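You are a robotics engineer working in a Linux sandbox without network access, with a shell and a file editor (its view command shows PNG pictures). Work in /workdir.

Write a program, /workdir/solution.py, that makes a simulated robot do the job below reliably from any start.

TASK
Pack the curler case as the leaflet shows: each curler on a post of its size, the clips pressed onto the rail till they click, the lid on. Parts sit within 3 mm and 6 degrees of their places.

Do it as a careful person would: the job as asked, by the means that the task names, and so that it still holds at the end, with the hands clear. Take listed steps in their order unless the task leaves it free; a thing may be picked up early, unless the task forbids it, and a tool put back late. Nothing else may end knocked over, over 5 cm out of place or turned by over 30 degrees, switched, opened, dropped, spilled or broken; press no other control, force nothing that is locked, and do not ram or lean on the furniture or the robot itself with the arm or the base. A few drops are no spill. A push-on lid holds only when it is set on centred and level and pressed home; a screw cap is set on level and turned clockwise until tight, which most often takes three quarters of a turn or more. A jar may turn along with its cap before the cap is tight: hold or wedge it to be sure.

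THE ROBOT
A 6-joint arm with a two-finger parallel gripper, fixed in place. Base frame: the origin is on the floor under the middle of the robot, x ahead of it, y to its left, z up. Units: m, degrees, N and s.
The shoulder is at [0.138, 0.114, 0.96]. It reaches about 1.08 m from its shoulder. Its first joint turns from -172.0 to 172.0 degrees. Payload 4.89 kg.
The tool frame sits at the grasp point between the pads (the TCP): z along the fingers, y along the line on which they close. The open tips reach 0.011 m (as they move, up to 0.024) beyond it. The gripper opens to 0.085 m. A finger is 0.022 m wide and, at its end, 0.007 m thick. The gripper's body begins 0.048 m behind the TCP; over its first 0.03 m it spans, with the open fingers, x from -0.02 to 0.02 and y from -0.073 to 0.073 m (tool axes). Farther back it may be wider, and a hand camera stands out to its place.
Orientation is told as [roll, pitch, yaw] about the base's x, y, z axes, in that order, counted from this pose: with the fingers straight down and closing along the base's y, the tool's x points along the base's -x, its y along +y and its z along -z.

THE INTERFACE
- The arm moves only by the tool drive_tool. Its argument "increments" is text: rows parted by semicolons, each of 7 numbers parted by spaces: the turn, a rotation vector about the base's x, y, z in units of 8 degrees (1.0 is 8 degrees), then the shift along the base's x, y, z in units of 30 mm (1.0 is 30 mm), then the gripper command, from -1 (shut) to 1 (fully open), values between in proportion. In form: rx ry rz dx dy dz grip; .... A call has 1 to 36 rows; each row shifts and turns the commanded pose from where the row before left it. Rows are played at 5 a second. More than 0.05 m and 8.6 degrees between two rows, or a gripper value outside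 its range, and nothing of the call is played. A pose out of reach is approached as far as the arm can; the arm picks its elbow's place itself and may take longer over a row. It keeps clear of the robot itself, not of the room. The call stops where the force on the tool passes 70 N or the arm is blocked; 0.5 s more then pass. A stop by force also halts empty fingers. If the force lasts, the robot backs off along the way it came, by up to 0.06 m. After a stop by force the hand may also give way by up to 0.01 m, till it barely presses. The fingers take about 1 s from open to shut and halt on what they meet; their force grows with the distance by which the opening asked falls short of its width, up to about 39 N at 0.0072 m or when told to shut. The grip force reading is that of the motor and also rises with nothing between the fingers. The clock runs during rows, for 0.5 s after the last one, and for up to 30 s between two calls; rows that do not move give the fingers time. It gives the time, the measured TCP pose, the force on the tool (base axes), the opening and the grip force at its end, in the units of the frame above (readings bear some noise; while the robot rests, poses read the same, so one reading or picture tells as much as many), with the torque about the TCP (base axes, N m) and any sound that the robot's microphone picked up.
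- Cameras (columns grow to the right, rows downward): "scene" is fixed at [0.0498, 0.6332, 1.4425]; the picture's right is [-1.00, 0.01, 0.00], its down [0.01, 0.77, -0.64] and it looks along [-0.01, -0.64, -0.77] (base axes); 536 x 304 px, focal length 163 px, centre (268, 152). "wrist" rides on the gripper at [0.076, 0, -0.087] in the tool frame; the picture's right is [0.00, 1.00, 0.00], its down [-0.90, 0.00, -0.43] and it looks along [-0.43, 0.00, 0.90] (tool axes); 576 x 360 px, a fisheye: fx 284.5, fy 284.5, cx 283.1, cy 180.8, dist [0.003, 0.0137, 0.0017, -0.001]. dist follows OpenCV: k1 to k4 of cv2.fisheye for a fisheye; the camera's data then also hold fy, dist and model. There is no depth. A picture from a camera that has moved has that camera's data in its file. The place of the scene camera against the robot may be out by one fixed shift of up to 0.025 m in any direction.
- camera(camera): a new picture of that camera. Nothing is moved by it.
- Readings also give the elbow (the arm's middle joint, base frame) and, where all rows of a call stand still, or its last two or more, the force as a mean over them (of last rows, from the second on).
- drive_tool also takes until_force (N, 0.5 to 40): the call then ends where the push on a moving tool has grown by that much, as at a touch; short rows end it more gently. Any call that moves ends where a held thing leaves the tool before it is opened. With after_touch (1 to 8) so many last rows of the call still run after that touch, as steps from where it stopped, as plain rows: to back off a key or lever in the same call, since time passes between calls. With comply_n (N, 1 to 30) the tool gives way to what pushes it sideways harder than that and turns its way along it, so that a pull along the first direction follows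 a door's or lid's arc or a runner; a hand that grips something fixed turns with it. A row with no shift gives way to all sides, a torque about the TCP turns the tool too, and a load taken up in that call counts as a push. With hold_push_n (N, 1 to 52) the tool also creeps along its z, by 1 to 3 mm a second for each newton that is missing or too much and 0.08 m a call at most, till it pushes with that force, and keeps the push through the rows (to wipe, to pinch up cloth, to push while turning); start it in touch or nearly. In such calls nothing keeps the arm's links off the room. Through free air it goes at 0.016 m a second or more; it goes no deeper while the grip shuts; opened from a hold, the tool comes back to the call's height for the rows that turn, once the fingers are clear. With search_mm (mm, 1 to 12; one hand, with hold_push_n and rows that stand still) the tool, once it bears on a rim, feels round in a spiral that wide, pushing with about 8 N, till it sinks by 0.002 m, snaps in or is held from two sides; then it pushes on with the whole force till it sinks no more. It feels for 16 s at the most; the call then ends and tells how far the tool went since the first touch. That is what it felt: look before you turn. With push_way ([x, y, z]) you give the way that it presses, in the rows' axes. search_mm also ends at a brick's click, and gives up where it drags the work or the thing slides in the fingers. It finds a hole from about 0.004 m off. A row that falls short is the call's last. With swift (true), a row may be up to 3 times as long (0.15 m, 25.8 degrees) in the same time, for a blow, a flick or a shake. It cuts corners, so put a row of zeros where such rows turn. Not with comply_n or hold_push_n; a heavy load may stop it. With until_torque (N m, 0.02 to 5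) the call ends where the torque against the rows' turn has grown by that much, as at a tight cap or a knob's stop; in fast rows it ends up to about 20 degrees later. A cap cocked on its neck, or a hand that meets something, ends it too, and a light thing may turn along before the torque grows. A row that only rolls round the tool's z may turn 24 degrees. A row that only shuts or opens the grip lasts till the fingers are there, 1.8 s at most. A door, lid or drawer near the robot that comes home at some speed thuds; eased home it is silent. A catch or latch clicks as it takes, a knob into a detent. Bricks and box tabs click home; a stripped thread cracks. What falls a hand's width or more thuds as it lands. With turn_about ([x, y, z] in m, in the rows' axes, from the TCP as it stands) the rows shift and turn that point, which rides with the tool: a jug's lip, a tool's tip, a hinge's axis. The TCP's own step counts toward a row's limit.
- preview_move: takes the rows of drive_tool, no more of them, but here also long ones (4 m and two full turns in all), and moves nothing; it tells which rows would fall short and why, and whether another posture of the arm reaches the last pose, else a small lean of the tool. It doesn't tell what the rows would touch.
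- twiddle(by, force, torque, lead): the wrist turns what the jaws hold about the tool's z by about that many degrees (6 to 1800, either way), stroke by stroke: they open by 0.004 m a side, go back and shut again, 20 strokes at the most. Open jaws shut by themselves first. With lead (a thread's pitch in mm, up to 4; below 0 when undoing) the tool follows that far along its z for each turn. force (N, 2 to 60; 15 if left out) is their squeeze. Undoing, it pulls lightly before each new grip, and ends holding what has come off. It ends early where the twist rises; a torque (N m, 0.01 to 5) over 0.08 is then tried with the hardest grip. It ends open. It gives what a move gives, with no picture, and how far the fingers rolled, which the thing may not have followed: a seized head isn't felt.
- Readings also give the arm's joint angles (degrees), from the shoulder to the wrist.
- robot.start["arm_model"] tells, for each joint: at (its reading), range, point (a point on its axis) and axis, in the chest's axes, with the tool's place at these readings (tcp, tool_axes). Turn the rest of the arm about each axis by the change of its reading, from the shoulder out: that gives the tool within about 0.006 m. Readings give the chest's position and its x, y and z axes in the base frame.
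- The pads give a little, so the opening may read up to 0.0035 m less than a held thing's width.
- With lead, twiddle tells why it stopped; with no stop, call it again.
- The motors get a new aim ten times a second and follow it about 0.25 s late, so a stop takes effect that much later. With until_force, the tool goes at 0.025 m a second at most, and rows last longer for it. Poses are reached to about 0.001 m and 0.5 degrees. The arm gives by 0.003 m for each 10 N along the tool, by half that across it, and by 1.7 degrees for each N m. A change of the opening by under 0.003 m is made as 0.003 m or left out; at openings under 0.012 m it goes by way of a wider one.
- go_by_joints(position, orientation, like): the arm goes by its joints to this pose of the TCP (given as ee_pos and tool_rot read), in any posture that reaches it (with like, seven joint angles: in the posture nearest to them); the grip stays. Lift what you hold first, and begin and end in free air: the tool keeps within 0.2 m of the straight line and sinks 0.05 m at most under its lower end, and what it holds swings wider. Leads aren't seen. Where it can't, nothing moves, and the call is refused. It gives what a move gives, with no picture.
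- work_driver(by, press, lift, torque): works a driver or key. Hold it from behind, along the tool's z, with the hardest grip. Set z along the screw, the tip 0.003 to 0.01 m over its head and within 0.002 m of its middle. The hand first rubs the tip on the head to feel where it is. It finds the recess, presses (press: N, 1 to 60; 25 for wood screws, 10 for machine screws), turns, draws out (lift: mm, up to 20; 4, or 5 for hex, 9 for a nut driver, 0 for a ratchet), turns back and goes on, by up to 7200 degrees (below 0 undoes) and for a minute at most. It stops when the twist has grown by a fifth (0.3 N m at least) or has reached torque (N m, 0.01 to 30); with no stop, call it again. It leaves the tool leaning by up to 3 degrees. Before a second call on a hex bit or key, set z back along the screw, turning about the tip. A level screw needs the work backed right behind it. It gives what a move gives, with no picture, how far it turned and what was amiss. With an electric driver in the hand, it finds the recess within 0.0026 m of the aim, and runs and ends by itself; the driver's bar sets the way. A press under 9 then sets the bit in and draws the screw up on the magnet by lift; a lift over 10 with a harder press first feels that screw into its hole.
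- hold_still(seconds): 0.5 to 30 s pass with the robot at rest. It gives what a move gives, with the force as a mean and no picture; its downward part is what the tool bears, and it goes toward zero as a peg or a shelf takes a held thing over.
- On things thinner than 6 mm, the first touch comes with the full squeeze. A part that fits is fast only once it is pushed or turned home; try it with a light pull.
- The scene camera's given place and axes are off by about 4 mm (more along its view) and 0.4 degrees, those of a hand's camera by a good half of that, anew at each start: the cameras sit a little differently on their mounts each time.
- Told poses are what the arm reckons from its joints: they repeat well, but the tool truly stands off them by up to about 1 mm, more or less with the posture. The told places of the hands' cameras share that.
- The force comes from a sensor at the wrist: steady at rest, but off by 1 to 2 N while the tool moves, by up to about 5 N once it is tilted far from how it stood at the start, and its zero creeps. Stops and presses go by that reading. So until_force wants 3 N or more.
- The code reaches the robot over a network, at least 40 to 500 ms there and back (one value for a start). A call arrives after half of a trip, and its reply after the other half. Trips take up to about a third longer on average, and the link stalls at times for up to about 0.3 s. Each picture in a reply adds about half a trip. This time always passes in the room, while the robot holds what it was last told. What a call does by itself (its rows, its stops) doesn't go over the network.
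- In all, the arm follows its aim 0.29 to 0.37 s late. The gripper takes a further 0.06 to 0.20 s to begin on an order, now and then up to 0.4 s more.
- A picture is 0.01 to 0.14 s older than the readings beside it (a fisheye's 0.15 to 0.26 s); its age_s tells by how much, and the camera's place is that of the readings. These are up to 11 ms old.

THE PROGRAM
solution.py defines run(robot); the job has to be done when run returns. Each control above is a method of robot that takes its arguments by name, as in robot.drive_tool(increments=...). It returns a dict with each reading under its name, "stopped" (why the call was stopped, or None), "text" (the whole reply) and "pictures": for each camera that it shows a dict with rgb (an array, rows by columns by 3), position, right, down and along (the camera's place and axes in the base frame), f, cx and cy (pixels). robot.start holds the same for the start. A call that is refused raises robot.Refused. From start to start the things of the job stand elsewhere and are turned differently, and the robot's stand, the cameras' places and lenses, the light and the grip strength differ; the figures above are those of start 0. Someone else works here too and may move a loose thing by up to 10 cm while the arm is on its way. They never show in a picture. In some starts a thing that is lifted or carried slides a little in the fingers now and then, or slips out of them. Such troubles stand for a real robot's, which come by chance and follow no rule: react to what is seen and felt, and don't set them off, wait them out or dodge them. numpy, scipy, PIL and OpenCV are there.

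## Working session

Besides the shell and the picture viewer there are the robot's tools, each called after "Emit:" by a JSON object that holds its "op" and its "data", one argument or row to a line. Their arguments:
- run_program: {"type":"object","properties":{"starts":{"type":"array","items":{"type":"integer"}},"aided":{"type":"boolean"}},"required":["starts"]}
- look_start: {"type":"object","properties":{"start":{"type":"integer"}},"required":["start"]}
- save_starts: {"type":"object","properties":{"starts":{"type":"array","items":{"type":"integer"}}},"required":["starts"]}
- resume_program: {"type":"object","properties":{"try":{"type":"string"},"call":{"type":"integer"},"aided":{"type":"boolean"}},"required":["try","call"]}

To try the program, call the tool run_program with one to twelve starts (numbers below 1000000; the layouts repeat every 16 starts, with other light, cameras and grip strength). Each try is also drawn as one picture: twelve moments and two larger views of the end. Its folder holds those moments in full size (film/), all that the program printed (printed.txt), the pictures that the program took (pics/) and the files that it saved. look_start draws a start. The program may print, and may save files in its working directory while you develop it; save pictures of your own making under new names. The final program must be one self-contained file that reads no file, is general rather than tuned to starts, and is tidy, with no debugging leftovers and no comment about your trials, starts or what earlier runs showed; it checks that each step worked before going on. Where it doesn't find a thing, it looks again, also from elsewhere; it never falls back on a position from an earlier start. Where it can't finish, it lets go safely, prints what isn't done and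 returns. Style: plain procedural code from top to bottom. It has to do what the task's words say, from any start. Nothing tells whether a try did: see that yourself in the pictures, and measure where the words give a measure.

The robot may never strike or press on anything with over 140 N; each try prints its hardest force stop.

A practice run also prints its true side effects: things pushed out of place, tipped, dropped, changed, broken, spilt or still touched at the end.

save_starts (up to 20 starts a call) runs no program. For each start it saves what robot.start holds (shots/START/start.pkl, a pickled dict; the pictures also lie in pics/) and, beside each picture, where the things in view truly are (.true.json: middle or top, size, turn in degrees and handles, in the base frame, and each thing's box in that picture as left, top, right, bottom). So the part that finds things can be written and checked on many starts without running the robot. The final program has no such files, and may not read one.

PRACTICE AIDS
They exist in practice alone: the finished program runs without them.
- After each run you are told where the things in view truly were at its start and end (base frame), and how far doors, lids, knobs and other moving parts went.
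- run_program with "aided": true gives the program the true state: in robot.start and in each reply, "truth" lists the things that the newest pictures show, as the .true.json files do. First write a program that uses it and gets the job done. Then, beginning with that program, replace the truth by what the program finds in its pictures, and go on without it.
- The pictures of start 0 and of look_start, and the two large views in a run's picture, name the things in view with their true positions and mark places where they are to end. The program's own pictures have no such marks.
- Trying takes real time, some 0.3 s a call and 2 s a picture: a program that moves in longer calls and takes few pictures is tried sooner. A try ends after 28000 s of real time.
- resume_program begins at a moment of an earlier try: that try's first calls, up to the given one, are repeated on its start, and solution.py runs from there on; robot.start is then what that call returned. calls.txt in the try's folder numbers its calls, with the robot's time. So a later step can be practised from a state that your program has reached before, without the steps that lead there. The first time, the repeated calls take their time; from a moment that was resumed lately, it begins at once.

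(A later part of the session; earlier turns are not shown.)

```bash
cd /workdir && ls && wc -l src/* && cat build.sh && cat src/00_head.py src/05_arm.py src/10_pictures.py
```

```text
__pycache__
build.sh
cal3.npy
dbg.py
e1.py
e2.py
e3.py
e4.py
e5.py
e6.py
e7.py
e8.py
e9.py
ed.py
lay.py
lib0.py
lib1.py
log.txt
mont.py
odd.py
pics
resume.py
rp.py
rq.py
runs
shots
solution.py
src
src_v1
start0
t1.py
t10.py
t11.py
t12.py
t13.py
t14.py
t15.py
t16.py
t17.py
t18.py
t19.py
t2.py
t20.py
t21.py
t3.py
t4.py
t5.py
t6.py
t7.py
t8.py
t9.py
tile.py
v
vis0.py
x1.py
x2.py
  117 src/00_head.py
  116 src/05_arm.py
  128 src/10_pictures.py
   72 src/20_case.py
  279 src/30_parts.py
  138 src/40_move.py
  182 src/50_survey.py
  209 src/60_handle.py
  248 src/70_pack.py
 1489 total
#!/bin/bash
cd /workdir
if [ "$1" = final ]; then cat src/*.py | grep -v '#DBG' > solution.py; else cat src/*.py dbg.py $1 > solution.py; fi
python3 -m py_compile solution.py && wc -l solution.py
"""Pack the heated curler set: twelve curlers, six clips, the lid.

Lengths are in metres and angles in degrees. A pose is a position and a rotation matrix in
the base frame. Everything that is known about the cell is measured at run time and kept in
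the record `job`; the constants below describe only the product and the hand.
"""
from functools import cache
from itertools import product
from types import SimpleNamespace as Record

import cv2
import numpy as np
from scipy import ndimage
from scipy.optimize import differential_evolution, least_squares
from scipy.spatial import ConvexHull
from scipy.spatial.transform import Rotation

UP = np.array([0.0, 0.0, 1.0])
FLIP = np.diag([1.0, -1.0, -1.0])

# The case, in its own frame: x along the rail, y from the rail to the large posts, z from the table.
CASE_HALF = (0.136, 0.106)
DECK_HALF = (0.128, 0.098)
DECK_ROUNDING = 0.0035
LEDGE_Z, DECK_Z, RAIL_Z, POST_Z = 0.034, 0.042, 0.060, 0.082
POST_X = (-0.096, -0.032, 0.032, 0.096)
POST_Y = {"large": 0.066, "medium": 0.012, "small": -0.034}
POST_RADIUS = {"large": 0.011, "medium": 0.0085, "small": 0.006}
RAIL_Y = -0.078
SLOT_X = (-0.10, -0.06, -0.02, 0.02, 0.06, 0.10)

# The loose parts. Their frames lie at their middles (the lid's in its handle), with z up when packed.
SIZES = ("large", "medium", "small")
CURLER_RADIUS = {"large": 0.0205, "medium": 0.017, "small": 0.0135}
HALF_SIZE = {size: np.array([radius, radius, 0.030]) for size, radius in CURLER_RADIUS.items()}
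HALF_SIZE.update(clip=np.array([0.013, 0.0085, 0.0185]), lid=np.array([0.035, 0.009, 0.013]))
NEEDED = {"large": 4, "medium": 4, "small": 4, "clip": 6, "lid": 1}
NAMES = {"large": "large curler", "medium": "medium curler", "small": "small curler", "clip": "clip", "lid": "lid"}
CURLER_HEIGHT = 0.060
DOT_RADIUS = 0.005
LID_HALF = (0.132, 0.102)
LID_HEIGHT = 0.076

# Hue range (degrees) and least saturation of each kind of part, in a balanced picture.
COLOURS = {"large": (245, 295, 0.27), "medium": (322, 364, 0.22), "small": (145, 200, 0.25), "clip": (6, 36, 0.62)}
TABLE_TINT = np.array([1.07, 1.0, 0.82])
USUAL_TABLE = 0.75

# The hand, in the tool frame.
FULL_OPENING = 0.085
FINGERS_DOWN = np.diag([-1.0, 1.0, -1.0])
CAMERA_PLACE = np.array([0.076, 0.0, -0.087])
CAMERA_AIM = np.array([-0.429, 0.0, 0.903])
LINK_RADIUS = 0.052
SAFE_HEIGHT = 0.115
SLIDE_ROOM = 0.008
LONGEST_SLIDE = 0.028
MOST_STEPS = 90
ALL_YAWS = np.arange(0, 360, 15)


# ---------------------------------------------------------------- geometry

def turn(axis, degrees):
    """Rotation matrices about "x", "y" or "z", for one angle or many."""
    vectors = np.multiply.outer(degrees, np.eye(3)["xyz".index(axis)])
    return Rotation.from_rotvec(vectors, degrees=True).as_matrix()


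def heading(degrees):
    angle = np.radians(degrees)
    return np.stack([np.cos(angle), np.sin(angle), 0 * angle], axis=-1)


def bearing(vector):
    return np.degrees(np.arctan2(vector[..., 1], vector[..., 0]))


def wrap(degrees, period=360.0):
    return (degrees + period / 2) % period - period / 2


def length(vector):
    return np.linalg.norm(vector, axis=-1)


def apart(a, b):
    """Horizontal distance between points."""
    return length(np.subtract(a, b)[..., :2])


def at_height(point, z):
    return np.array([point[0], point[1], z])


def angle_between(a, b):
    return np.degrees(Rotation.from_matrix(a @ b.T).magnitude())


def hand(yaw, lean=0.0):
    """Tool rotation; the camera lies towards yaw + 180 and a positive lean raises it."""
    return turn("z", yaw) @ turn("y", lean) @ FINGERS_DOWN


def placed(pos, rot, points):
    """Base-frame places of points that ride with one pose or many."""
    return pos[..., None, :] + points @ np.swapaxes(rot, -1, -2)


def pairs(first, second):
    """Two flat arrays that hold every pairing of the given values."""
    return np.repeat(first, len(second), axis=0), np.concatenate([second] * len(first))


def in_case(case, x, y, z):
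    """Base-frame place of a point given in the case's frame."""
    return case.pos + case.rot @ np.array([x, y, z])


# ---------------------------------------------------------------- the arm and the room it needs

def measure_arm(start):
    """Link lengths of the arm, from the joint axes that the robot tells."""
    model = start["arm_model"]
    points, tcp = np.add(model["point"], start["chest position"]), np.add(model["tcp"], start["chest position"])
    side, along = np.array(model["axis"][1]), np.array(model["axis"][6])
    hand_length = (tcp - points[5]) @ along
    joints = [points[1], points[3], points[4], tcp - hand_length * along]
    upper, fore, wrist = np.linalg.norm(np.cross(np.diff(joints, axis=0), side), axis=1)
    return Record(shoulder=points[0], upper=upper, fore=fore, wrist=wrist, hand=hand_length,
                  offset=(points[5] - points[0]) @ side)


def posture(arm, pos, rot):
    """The arm at one or many tool poses: is it at ease, its first and last joint angle, its links."""
    along = rot[..., 2]
    outer = pos - arm.hand * along
    out = outer - arm.shoulder
    swing = bearing(out) - np.degrees(np.arcsin(np.minimum(arm.offset / apart(outer, arm.shoulder), 1)))
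    side = heading(swing + 90)
    link = np.cross(side, along)
    spread = length(link)
    link = link / spread[..., None]
    inner = outer + arm.wrist * link
    end = inner - arm.offset * side
    stretch = length(end - arm.shoulder)
    way = (end - arm.shoulder) / stretch[..., None]
    ahead = (stretch ** 2 + arm.upper ** 2 - arm.fore ** 2) / (2 * stretch)
    rise = np.sqrt(np.maximum(arm.upper ** 2 - ahead ** 2, 0))
    elbow = arm.shoulder + way * ahead[..., None] + np.cross(way, side) * rise[..., None]
    roll = np.degrees(np.arctan2((np.cross(link, rot[..., 0]) * along).sum(-1), (link * rot[..., 0]).sum(-1)))
    links = [outer + 0.05 * along, outer, inner, (inner + end) / 2] + [end + t * (elbow - end) for t in (0, 0.25, 0.5)]
    return Record(spare=arm.upper + arm.fore - stretch, swing=swing, roll=roll, links=np.stack(links, axis=-2),
                  easy=(stretch < arm.upper + arm.fore - 0.005) & (stretch > 0.25) & (spread > 0.45)
                  & (np.abs(roll) < 168))


def tip_reach(opening):
    """How far the finger tips stand beyond the TCP."""
    return np.interp(opening, (0, 0.017, 0.03, 0.043, 0.06, 0.085), (0.0238, 0.0243, 0.0238, 0.0222, 0.0193, 0.011))


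def hand_balls(opening):
    """Balls (x, y, z, radius) in the tool frame that fill the fingers, the palm and the camera."""
    half, tip = opening / 2, tip_reach(opening)
    finger = [(x, half + 0.0035, tip - 0.0035, 0.0035) for x in (-0.0075, 0, 0.0075)]
    finger += [(x, half + 0.0065, tip - back, 0.0065) for x in (-0.0045, 0.0045) for back in (0.012, 0.022, 0.032)]
    finger += [(0, half + 0.016, tip - 0.054, 0.016), (0, 0.035 + 0.45 * half, -0.063, 0.02)]
    palm = [(0, 0, -0.068, 0.024), (0, 0, -0.1, 0.04), (0, 0, -0.14, 0.04), (0.083, 0, -0.1, 0.028),
            (-0.042, 0, -0.11, 0.022)]
    return np.array([(x, side * y, z, radius) for x, y, z, radius in finger for side in (-1, 1)] + palm)


def robot_balls(job, pos, rot, opening):
    """Base-frame middles and radii of the balls that fill the hand and the wrist."""
    balls = hand_balls(opening)
    links = posture(job.arm, pos, rot).links
    return (np.concatenate([placed(pos, rot, balls[:, :3]), links], axis=-2),
            np.concatenate([balls[:, 3], np.full(links.shape[-2], LINK_RADIUS)]))


def obstacles(job, but=None):
    """Everything known on the table, as (middle, rotation, half sizes, corner radius)."""
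    solids = []
    for part in job.parts + job.seated:
        if part is but:
            continue
        solids.append((part.pos, part.rot, HALF_SIZE[part.kind], CURLER_RADIUS.get(part.kind, 0)))
        if part.kind == "lid":
            middle = part.pos - UP * (HALF_SIZE["lid"][2] + LID_HEIGHT / 2)
            solids.append((middle, part.rot, (*LID_HALF, LID_HEIGHT / 2), 0))
    if job.case:
        blocks = [(0, 0, (*CASE_HALF, LEDGE_Z), 0), (0, 0, (*DECK_HALF, DECK_Z), 0),
                  (0, RAIL_Y, (0.122, 0.003, RAIL_Z), 0)]
        blocks += [(x, POST_Y[size], (radius, radius, POST_Z), radius)
                   for size, radius in POST_RADIUS.items() for x in POST_X]
        solids += [(in_case(job.case, x, y, 0), job.case.rot, half, radius) for x, y, half, radius in blocks]
    return solids


def clearance(solids, points, radii=0.0):
    """Least gap between the solids and each set of balls; gaps over 0.1 m count as that."""
    gap = np.full(points.shape[:-1], 0.1 + np.max(radii))
    for middle, rot, half, corner in solids:
        near = length(points - middle) < length(np.array(half)) + 0.1 + np.max(radii)
        over = np.maximum(np.abs((points[near] - middle) @ rot) - half + (corner, corner, 0), 0)
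        sideways = np.maximum(np.hypot(over[:, 0], over[:, 1]) - corner, 0)
        gap[near] = np.minimum(gap[near], np.hypot(sideways, over[:, 2]))
    return np.minimum((gap - radii).min(axis=-1), 0.1)


def beyond(corners, points):
    """How far points lie outside the level outline that encloses the corners."""
    edges = ConvexHull(np.array(corners)[:, :2]).equations
    return (points[..., :2] @ edges[:, :2].T + edges[:, 2]).max(axis=-1)


def pose_cost(job, pos, rot, opening, but=None, least=0.001, lowest=0.008):
    """How awkward tool poses are: tight, leaning, at full stretch, or out where walls may be."""
    arm = posture(job.arm, pos, rot)
    cost = np.full(len(pos), np.inf)
    if not arm.easy.any():
        return cost
    points, radii = robot_balls(job, pos[arm.easy], rot[arm.easy], opening)
    gap = clearance(obstacles(job, but), points, radii)
    height = (points[..., 2] - radii - job.table)[:, radii > 0.01].min(axis=1)
    open_air = job.ground + list(job.arm.shoulder + 0.35 * heading(np.arange(0, 360, 30)))
    outside = (beyond(open_air, points) + radii - 0.2 * (points[..., 2] - job.table)).max(axis=1)
    lean = np.degrees(np.arccos(np.clip(-rot[arm.easy, 2, 2], -1, 1)))
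    tight = 0.01 / np.maximum(gap, 0.001) + 0.003 / np.maximum(height - lowest, 0.003) + 0.01 / arm.spare[arm.easy]
    cost[arm.easy] = np.where((gap > least) & (height > lowest) & (outside < 0.09),
                              tight + lean / 60 + 30 * np.maximum(outside, 0), np.inf)
    return cost + np.abs(arm.roll - job.reply["joint angles"][6]) / 300 + np.maximum(np.abs(arm.roll) - 140, 0) / 30

# ---------------------------------------------------------------- pictures

def balanced(rgb):
    """Scale the channels so that the table top has its usual tint and a brightness of one."""
    image = cv2.GaussianBlur(rgb.astype(np.float32), (0, 0), 0.6) + 1
    pixels = image[::3, ::3].reshape(-1, 3)
    redness, yellowness = np.log(pixels[:, 0] / pixels[:, 1]), np.log(pixels[:, 1] / pixels[:, 2])
    woody = (pixels[:, 1] > 70) & (redness > -0.12) & (redness < 0.33) & (yellowness < 0.65)
    if woody.sum() < 100:
        return image / 180
    woody &= np.abs(yellowness - np.percentile(yellowness[woody], 85) + 0.02) < 0.07
    return image * (TABLE_TINT / np.median(pixels[woody], axis=0)).astype(np.float32)


def make_view(picture):
    """A picture with its camera's data and a mask for each colour that matters."""
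    image = balanced(picture["rgb"])
    hue, saturation, value = cv2.split(cv2.cvtColor(image, cv2.COLOR_RGB2HSV))
    chroma = saturation * value
    masks = {kind: ((hue - low) % 360 < high - low) & (saturation > least) & (chroma > 0.05)
             for kind, (low, high, least) in COLOURS.items()}
    masks["deck"] = (saturation < 0.2) & (value > 0.42) & (image[..., 2] > 0.92 * image[..., 1])
    masks["lid"] = (value < 0.45) & (chroma < 0.1)
    left, _, right = np.linalg.svd(np.array([picture["right"], picture["down"], picture["along"]]).T)
    return Record(image=image, masks=masks, told_pos=np.array(picture["position"]), told_axes=left @ right,
                  pos=np.array(picture["position"]), axes=left @ right, lens=picture.get("dist"),
                  focus=np.array([picture["f"], picture.get("fy", picture["f"])]),
                  middle=np.array([picture["cx"], picture["cy"]]))


def apply_mount(view, mount):
    """Correct a view's told pose by a shift and a turn in the camera's own axes."""
    view.pos = view.told_pos + view.told_axes @ mount[:3]
    view.axes = view.told_axes @ Rotation.from_rotvec(mount[3:6]).as_matrix()
    return view


def lens_stretch(view, angle):
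    return 1 + sum(k * angle ** (2 * i + 2) for i, k in enumerate(view.lens))


def project(view, points):
    """Pixels of base-frame points."""
    local = (np.asarray(points) - view.pos) @ view.axes
    off_axis = np.hypot(local[..., 0], local[..., 1]) + 1e-12
    angle = np.minimum(np.arctan2(off_axis, local[..., 2]), 1.5)
    radius = np.tan(angle) if view.lens is None else angle * lens_stretch(view, angle)
    return view.middle + view.focus * local[..., :2] * (radius / off_axis)[..., None]


def rays(view, pixels):
    """Unit base-frame directions of pixels."""
    flat = (np.asarray(pixels, float) - view.middle) / view.focus
    radius = np.hypot(flat[..., 0], flat[..., 1])[..., None] + 1e-12
    angle = np.arctan(radius)
    if view.lens is not None:
        for _ in range(6):
            angle = radius / lens_stretch(view, angle)
    return np.concatenate([flat / radius * np.sin(angle), np.cos(angle)], axis=-1) @ view.axes.T


def on_level(view, pixels, z):
    """Where the rays of pixels meet the height z."""
    way = rays(view, pixels)
    return view.pos + way * ((z - view.pos[2]) / np.minimum(way[..., 2], -1e-3))[..., None]


def sample(view, layer, points):
    """Values of an image layer at base-frame points; zero outside the picture."""
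    pixels = project(view, points)
    return ndimage.map_coordinates(layer.astype(np.float32), [pixels[..., 1], pixels[..., 0]], order=1)


def blind_spots(view, balls, radii):
    """Mask of the picture's rim and of what the given balls hide."""
    canvas = np.ones(view.image.shape[:2], np.uint8)
    canvas[2:-2, 2:-2] = 0
    for middle, radius in zip(balls, radii):
        if (middle - view.pos) @ view.axes[:, 2] > radius:
            pixel = np.round(project(view, middle)).astype(int)
            cv2.circle(canvas, pixel.tolist(), int(pixels_across(view, radius + 0.002, middle)), 1, -1)
    return canvas > 0


def level_grid(centre, z, half, step):
    """Points on a level square, indexed by x and y."""
    ticks = np.arange(-round(half / step), round(half / step) + 1) * step
    x, y = np.meshgrid(centre[0] + ticks, centre[1] + ticks, indexing="ij")
    return np.stack([x, y, np.full_like(x, z)], axis=-1)


def pixels_across(view, size, point):
    return size * view.focus[0] / length(point - view.pos)


def shows_dot(view, top):
    """Whether a curler's light dot is seen at this point."""
    inner, outer = (sample(view, view.image.min(axis=2), top + radius * heading(ALL_YAWS)) for radius in (0.002, 0.009))
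    return inner.min() > 1.15 * np.percentile(outer, 80) + 0.04


def find_dots(view):
    """The white dots that are ringed by a curler's colour, as (size, pixel, radius in pixels)."""
    white = view.image.min(axis=2)
    dots = []
    for size in SIZES:
        mask = view.masks[size]
        holes, _ = ndimage.label(ndimage.binary_fill_holes(mask) & ~mask)
        for label, box in enumerate(ndimage.find_objects(holes), 1):
            hole = holes[box] == label
            radius = np.sqrt(hole.sum() / np.pi)
            row, column = np.add(ndimage.center_of_mass(hole), (box[0].start, box[1].start))
            reach = int(1.3 * radius + 2.5)
            top, left = int(round(row)) - reach, int(round(column)) - reach
            if min(top, left) < 0 or radius < 1.2 or hole.mean() < 0.55:
                continue
            patch = white[top:top + 2 * reach + 1, left:left + 2 * reach + 1]
            rows, columns = np.indices(patch.shape) + np.array([top, left])[:, None, None]
            near = np.hypot(rows - row, columns - column) < 1.2 * radius + 2
            low, high = np.percentile(patch[near], 25), patch[near].max()
            if high < 0.55 or high - low < 0.15:
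                continue
            weight = np.clip((patch - low) / (high - low) - 0.35, 0, 0.4) * near
            pixel = np.array([(weight * columns).sum(), (weight * rows).sum()]) / weight.sum()
            dots.append((size, pixel, np.sqrt(weight.sum() / 0.4 / np.pi)))
    return dots
```

```bash
cd /workdir && cat src/20_case.py src/30_parts.py
```

```text
# ---------------------------------------------------------------- finding the case

def guess_case(view, table, centre):
    """Rough pose of the case: the best match of coloured rings, light deck and dark rim."""
    step, pad = 0.004, 45
    grid = level_grid(centre, table + DECK_Z, 0.55, step)
    layers = {name: cv2.GaussianBlur(sample(view, view.masks[name], grid), (0, 0), 1.2)
              for name in SIZES + ("deck", "lid")}
    for size in SIZES:
        layers[size] = np.minimum(cv2.GaussianBlur(layers[size], (0, 0), 1.6) * 3, 1) * 2
    marks = [(size, x, POST_Y[size]) for size in SIZES for x in POST_X]
    marks += [("deck", x, y) for x in (-0.118, -0.064, 0, 0.064, 0.118) for y in (-0.056, -0.012, 0.036, 0.088)]
    marks += [("lid", x, side * 0.102) for x in np.linspace(-0.12, 0.12, 5) for side in (-1, 1)]
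    marks += [("lid", side * 0.132, y) for y in np.linspace(-0.08, 0.08, 4) for side in (-1, 1)]
    span = len(grid) - 2 * pad
    best = (-1, None, None)
    for yaw in range(0, 360, 3):
        rot, score = turn("z", yaw), 0
        for name, x, y in marks:
            i, j = np.round(rot[:2, :2] @ (x, y) / step).astype(int) + pad
            score = score + layers[name][i:i + span, j:j + span]
        if score.max() > best[0]:
            i, j = np.unravel_index(score.argmax(), score.shape)
            best = (score.max(), at_height(grid[i + pad, j + pad], table), rot)
    return Record(pos=best[1], rot=best[2], score=best[0])


def deck_edge_offsets(view, case, reach):
    """Points round the deck's outline, their outward normals, and how far out the edge is seen."""
    sides = [((x, side * DECK_HALF[1]), (0, side)) for x in np.arange(-0.118, 0.119, 0.004) for side in (-1, 1)]
    sides += [((side * DECK_HALF[0], y), (side, 0)) for y in np.arange(-0.088, 0.089, 0.004) for side in (-1, 1)]
    places = np.array([[*place, 0] for place, _ in sides]) @ case.rot.T + case.pos
    normals = np.array([[*normal, 0] for _, normal in sides]) @ case.rot.T
    slope = ((places - view.pos) * normals).sum(axis=1) / (view.pos[2] - case.pos[2] - DECK_Z)
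    places[:, 2] += np.where(slope < 0, LEDGE_Z, DECK_Z - DECK_ROUNDING)
    places += normals * DECK_ROUNDING * (np.hypot(1, np.maximum(slope, 0)) - 1)[:, None]
    step, gap = 0.0002, 14
    steps = np.arange(-round(reach / step) - gap, round(reach / step) + gap + 1) * step
    lines = places[:, None] + normals[:, None] * steps[None, :, None]
    light = sample(view, view.image.mean(axis=2), lines)
    deck = sample(view, view.masks["deck"], lines)
    drop = -ndimage.gaussian_filter1d(light, 3, axis=1, order=1)[:, gap:-gap]
    outer, inner = light[:, 2 * gap:], light[:, :-2 * gap]
    drop *= (deck[:, :-2 * gap] > 0.5) & (outer < 0.55 * inner) & (outer > 0)
    seen = (drop.max(axis=1) > 0) & (slope > -0.4)
    peak = np.maximum(drop[seen] - 0.7 * drop[seen].max(axis=1, keepdims=True), 0)
    return places[seen], normals[seen], peak @ steps[gap:-gap] / peak.sum(axis=1)


def fit_case(view, guess):
    """Fit the deck's outline near a guessed pose; None unless the edges and colours bear it out."""
    case = Record(pos=guess.pos, rot=guess.rot)
    for reach in (0.012, 0.006, 0.003, 0.003):
        places, normals, offsets = deck_edge_offsets(view, case, reach)
        if len(offsets) < 40:
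            return None
        levers = np.cross(places - case.pos, normals)[:, 2]
        model = np.column_stack([normals[:, :2], levers, np.ones(len(levers))])
        fit = least_squares(lambda v: np.append(model @ v - offsets, v[3]), np.zeros(4), loss="cauchy",
                            f_scale=reach / 6, x_scale=0.001)
        case.pos = case.pos + (fit.x[0], fit.x[1], 0)
        case.rot = turn("z", np.degrees(fit.x[2])) @ case.rot
    agree = np.abs(fit.fun[:-1]) < 0.001
    if np.abs(normals[agree] @ case.rot[:, :2]).sum(axis=0).min() < 15:
        return None
    rings = [sample(view, view.masks[size], np.array([in_case(case, x, POST_Y[size], DECK_Z)
                                                      + heading(a) * (POST_RADIUS[size] + 0.003)
                                                      for a in range(0, 360, 30)])).mean()
             for size in ("large", "small") for x in POST_X]
    return case if np.sum(np.array(rings) > 0.2) >= 3 else None



# ---------------------------------------------------------------- the shapes of the parts

def new_part(kind, pos, rot, sure=True, stray=False, place=None):
    """A part at a pose. A stray does not rest on the table; a part with a place sits in the case."""
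    return Record(kind=kind, pos=pos, rot=rot, sure=sure, stray=stray, place=place, distance=np.inf, seen_from=pos)


def slab(half_x, *edges):
    """Corners of a solid that spans +-half_x over the given (y, z) corners."""
    return np.array([(x, y, z) for x in (-half_x, half_x) for y, z in edges])


def block(half_x, left, right, low, high):
    return slab(half_x, (left, low), (right, low), (right, high), (left, high))


def drum(radius, low, high):
    return np.concatenate([radius * heading(ALL_YAWS) + UP * end for end in (low, high)])


@cache
def shape(kind):
    """A part (of the lid, its handle) as a list of convex pieces, each given by its corners."""
    x, y, z = HALF_SIZE[kind]
    if kind in SIZES:
        return [drum(x, -z, z)]
    if kind == "lid":
        return [np.concatenate([block(a, -b, b, -c, c) for a, b, c in HALF_SIZE[kind] - 0.0016 * (1 - np.eye(3))])]
    jaws = [block(x, side * 0.0033, side * y, -z, 0.006) for side in (-1, 1)]
    wings = [slab(0.011, (0, 0.003), (side * 0.006, 0.003), (side * 0.0076, z), (side * 0.005, z)) for side in (-1, 1)]
    return jaws + wings + [block(x, -y, y, 0, 0.006)]


def bulk(kind):
    """Points that mark out the room that a part takes."""
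    if kind != "lid":
        return np.concatenate(shape(kind))
    ticks = [np.linspace(-half, half, 11) for half in LID_HALF] + [-HALF_SIZE[kind][2] - np.linspace(0, LID_HEIGHT, 4)]
    return np.stack(np.meshgrid(*ticks), axis=-1).reshape(-1, 3)


def rests(kind):
    """The ways a part can rest on a level top, as (rotation, height of its middle)."""
    x, y, z = HALF_SIZE[kind]
    if kind == "lid":
        return [(np.eye(3), LID_HEIGHT + z)]
    if kind in SIZES:
        return [(np.eye(3), z), (turn("x", 90), y)]
    return [(np.eye(3), z), (turn("x", 90), y), (turn("y", 90), x), (turn("x", 180), z)]


def outlines(view, pieces, pos, rot):
    """The outline of each convex piece in the picture."""
    corners = [project(view, placed(pos, rot, piece)) for piece in pieces]
    return [points[cv2.convexHull(points.astype(np.float32), returnPoints=False)[:, 0]] for points in corners]


def paint(view, pieces, pos, rot):
    canvas = np.zeros(view.image.shape[:2], np.uint8)
    for outline in outlines(view, pieces, pos, rot):
        cv2.fillConvexPoly(canvas, np.round(outline * 16).astype(np.int32), 1, shift=4)
    return canvas > 0


def silhouette(view, part):
    return paint(view, shape(part.kind), part.pos, part.rot)


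def widened(mask, pixels):
    return cv2.dilate(mask.astype(np.uint8), None, iterations=pixels) > 0


def covered(view, parts):
    """Mask of these parts in a picture, with a narrow margin."""
    return widened(np.any([np.zeros_like(view.blind)] + [silhouette(view, part) for part in parts], axis=0), 2)


# ---------------------------------------------------------------- finding parts on the table

def off_outline(view, pieces, pos, rot, pixels):
    """How many pixels the given ones lie outside (+) or inside (-) the outline of a part."""
    distances = []
    for outline in outlines(view, pieces, pos, rot):
        edges = np.roll(outline, -1, axis=0) - outline
        normals = edges[:, ::-1] * (1, -1) / (length(edges)[:, None] + 1e-9)
        distances.append((pixels @ normals.T - (outline * normals).sum(axis=1)).max(axis=1))
    return np.min(distances, axis=0)


def filled(view, blob):
    """A blob together with its holes and the dark hollows in its outline."""
    hull = cv2.convexHull(np.argwhere(blob)[:, ::-1].astype(np.int32))
    within = cv2.fillConvexPoly(np.zeros(blob.shape, np.uint8), hull, 1) > 0
    return ndimage.binary_fill_holes(blob | within & (view.image.max(axis=2) < 0.25) & ~view.blind)


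def border(blob, hidden):
    """The pixels on a blob's border that nothing cuts, and their share."""
    contours, _ = cv2.findContours(blob.astype(np.uint8), cv2.RETR_EXTERNAL, cv2.CHAIN_APPROX_NONE)
    pixels = np.concatenate(contours)[:, 0]
    free = ~widened(hidden, 1)[pixels[:, 1], pixels[:, 0]]
    return pixels[free].astype(float), free.mean()


def fit_blob(view, blob, kind, level, hidden):
    """The part, resting on this level, that explains a blob best; None if none does."""
    blob = filled(view, blob)
    pieces, (pixels, share) = shape(kind), border(blob, hidden)
    centre = np.array(ndimage.center_of_mass(blob))[::-1]
    if len(pixels) < 30 or share < 0.7:
        return None

    def misses(v, rest, height):
        off = off_outline(view, pieces, at_height(v, level + height), turn("z", v[2]) @ rest, pixels)
        return np.append(off + v[3], 2 * (v[3] - 0.3))

    fits = []
    for rest, height in rests(kind):
        starts = [np.array([*on_level(view, centre, level + height)[:2], yaw, 0.3]) for yaw in range(0, 180, 20)]
        first = min(starts, key=lambda v: np.abs(misses(v, rest, height)).sum())
        for flip in (0, 180) if kind == "clip" and abs(rest[2, 2]) < 0.5 else (0,):
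            fit = least_squares(misses, first + (0, 0, flip, 0), args=(rest, height), loss="cauchy", f_scale=0.7,
                                x_scale=(0.001, 0.001, 3, 1), max_nfev=15, xtol=1e-4)
            part = new_part(kind, at_height(fit.x, level + height), turn("z", fit.x[2]) @ rest, sure=False)
            drawn = silhouette(view, part) & ~hidden
            part.match = (drawn & blob).sum() / (drawn | blob).sum()
            part.miss = (fit.cost / len(pixels) + 1 - part.match) * (1.2 if rest[2, 2] < -0.5 else 1)
            fits.append(part)
    part = min(fits, key=lambda fit: fit.miss)
    return part if part.match > 0.78 else None


def blobs(view, mask, kind, level):
    """The patches of a mask that have about the size of a part on this level."""
    labels, _ = ndimage.label(mask)
    sizes = np.bincount(labels.ravel())
    for label in np.flatnonzero(sizes[1:] > 60) + 1:
        blob = labels == label
        centre = np.array(ndimage.center_of_mass(blob))[::-1]
        place = on_level(view, centre, level + rests(kind)[0][1])
        usual = pixels_across(view, 2 * np.prod(HALF_SIZE[kind]) ** (1 / 3), place) ** 2
        if rays(view, centre)[2] < -0.4 and 0.4 < sizes[label] / usual < 2.6:
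            yield blob


def fit_parts(view, kind, level, hidden):
    """The parts of a kind that a picture shows resting on this level."""
    fits = [fit_blob(view, blob, kind, level, hidden) for blob in blobs(view, view.masks[kind] & ~hidden, kind, level)]
    return [part for part in fits if part]


def tell_ends(view, curler):
    """Point a curler's z from its hole to its dot, going by the end that faces the camera."""
    sight = view.pos - curler.pos
    rot = curler.rot if curler.rot[:, 2] @ sight > 0 else curler.rot @ FLIP
    end = curler.pos + rot[:, 2] * CURLER_HEIGHT / 2
    spots = [end + radius * heading(ALL_YAWS) @ rot.T for radius in (0, 0.002, 0.004, 0.011)]
    white = sample(view, view.image.min(axis=2), np.array(spots))
    curler.rot = rot if white[:3].max() > 1.4 * np.median(white[3]) + 0.06 else rot @ FLIP
    curler.ends_known = rot[:, 2] @ (view.pos - end) > 0.35 * length(sight) and not sample(view, view.blind, end[None])[0]


def over_case(job, point, margin=0.0):
    return bool(np.all(np.abs((point - job.case.pos) @ job.case.rot)[:2] < np.add(CASE_HALF, margin)))


def find_parts(job, view):
    """The loose parts that a picture shows on the table."""
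    found = []
    for size, pixel, radius in find_dots(view):
        top = on_level(view, pixel, job.table + CURLER_HEIGHT)
        curler = new_part(size, top - UP * CURLER_HEIGHT / 2, np.eye(3), sure=False)
        drawn = silhouette(view, curler) & ~view.blind
        curler.match, curler.ends_known = (drawn & view.masks[size]).sum() / max(drawn.sum(), 1), True
        packed = over_case(job, on_level(view, pixel, job.table + DECK_Z + CURLER_HEIGHT), -0.015)
        if 0.7 < radius / pixels_across(view, DOT_RADIUS, top) < 1.3 and curler.match > 0.7 and not packed:
            found.append(curler)
    for kind in NEEDED:
        hidden = view.blind | covered(view, [part for part in found + job.seated if part.kind == kind])
        for part in fit_parts(view, kind, job.table, hidden):
            if kind in SIZES:
                tell_ends(view, part)
            found.append(part)
    return [part for part in found if apart(part.pos, job.arm.shoulder) < 1.25
            and not over_case(job, part.pos, 0.09 * (part.kind == "lid"))]


def vanished(view, part):
    """Whether a picture plainly shows that a part is no longer at its place."""
    sight = part.pos - view.pos
    drawn = silhouette(view, part)
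    if -sight[2] < 0.7 * length(sight) or drawn.sum() < 60 or view.blind[drawn].mean() > 0.2:
        return False
    return np.any([view.masks[kind][drawn] for kind in NEEDED], axis=0).mean() < 0.35


def forget(job, part):
    job.parts = [other for other in job.parts if other is not part]
    job.seated = [other for other in job.seated if other is not part]


def note_parts(job, view):
    """Bring the list of loose parts up to date. A part is sure once seen closely or from two places."""
    job.parts = [part for part in job.parts if not vanished(view, part)]
    for new in find_parts(job, view):
        distance, reach = length(new.pos - view.pos), 1.6 * HALF_SIZE[new.kind][0]
        near = [old for old in job.parts if old.kind == new.kind and apart(old.pos, new.pos) < reach]
        part = min(near, key=lambda old: apart(old.pos, new.pos), default=new)
        if not near:
            job.parts.append(new)
        elif part.stray:
            continue
        elif part.kind in SIZES and part.rot[:, 2] @ new.rot[:, 2] < -0.5:
            mistaken = part if new.ends_known else new
            mistaken.rot = mistaken.rot @ FLIP
        if near and part.distance < np.inf and length(part.seen_from - view.pos) > 0.05:
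            part.sure |= apart(part.pos, new.pos) < 0.008
        if distance < max(part.distance, 0.33):
            part.pos, part.rot, part.distance, part.seen_from = new.pos, new.rot, distance, view.pos
        part.sure |= distance < 0.33 and new.match > 0.85
        if part.sure and part.kind == "lid":
            job.parts = [other for other in job.parts if other.kind != "lid"] + [part]
            job.ground += list(placed(part.pos, part.rot, slab(0.115, (-0.085, 0), (0.085, 0))))
        elif part.sure:
            job.ground.append(part.pos)


# ---------------------------------------------------------------- finding a part that lies askew

def evidence(job, view, kind):
    """Per pixel: 1 for a kind's colour that nothing known explains, 0 where it could hide, else -1."""
    known = [part for part in job.parts + job.seated if part.sure]
    own = view.blind | covered(view, [part for part in known if part.kind == kind])
    if kind == "lid":
        handles = list(blobs(view, view.masks[kind] & ~own, kind, job.table + 0.05))
        return np.where(own, 0, np.where(np.any(handles, axis=0), 1, -1)).astype(np.float32)
    feet = [(size, np.array([x, POST_Y[size], 0])) for size in SIZES for x in POST_X]
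    rings = [foot + drum(POST_RADIUS[size] + 0.008, DECK_Z, DECK_Z) for size, foot in feet if size == kind]
    fittings = [foot + drum(POST_RADIUS[size], DECK_Z, POST_Z) for size, foot in feet]
    fittings.append(block(0.122, RAIL_Y - 0.003, RAIL_Y + 0.003, DECK_Z, RAIL_Z))
    own |= paint(view, rings, job.case.pos, job.case.rot)
    barred = covered(view, known) | paint(view, fittings, job.case.pos, job.case.rot) | (view.image.max(axis=2) < 0.25)
    return np.select([own, ndimage.binary_fill_holes(view.masks[kind]), barred], [0, 1, 0], -1).astype(np.float32)


def likeliest_spot(job, views, kind, ruled_out=()):
    """The place at which the pictures agree best on unexplained colour; None if there is none."""
    plane = level_grid(job.case.pos, job.table, 0.75, 0.007).reshape(-1, 3)
    plane = plane[beyond(job.ground, plane) < 0.12]
    for spot in ruled_out:
        plane = plane[apart(plane, spot) > 0.04]
    heights = np.arange(0.008, 0.13, 0.007) + LID_HEIGHT * (kind == "lid")
    points = (plane + heights[:, None, None] * UP).reshape(-1, 3)
    votes = job.table - points[:, 2]
    for view in views:
        votes += sample(view, cv2.GaussianBlur(evidence(job, view, kind), (0, 0), 4), points)
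    return points[votes.argmax()] if votes.max() > 0.4 else None


def fit_stray(job, views, kind, spot):
    """The pose near a spot, however tilted, that explains the pictures best; None if none does."""
    layers = [evidence(job, view, kind) for view in views]

    def posed(v):
        return new_part(kind, spot + v[:3], turn("z", v[3]) @ turn("x", v[4]) @ turn("z", v[5]), stray=True)

    def labels(v):
        part = posed(v)
        return [layer[silhouette(view, part)] for view, layer in zip(views, layers)]

    bounds = [(-0.035, 0.035)] * 3 + [(-180, 180), (0, 40 if kind == "lid" else 180), (-180, 180)]
    best = differential_evolution(lambda v: -np.concatenate(labels(v)).sum(), bounds, popsize=12, maxiter=70,
                                  seed=0, polish=False).x
    inside = labels(best)
    agreeing = sum(np.sum(values > 0) > 0.2 * len(values) for values in inside)
    dbg("STRAY fit", kind, posed(best).pos * 1000, posed(best).rot[:, 2], [(int(np.sum(v > 0)), int(np.sum(v < 0)), len(v)) for v in inside])  #DBG
    return posed(best) if agreeing >= 2 and np.mean(np.concatenate(inside) < 0) < 0.22 else None
```

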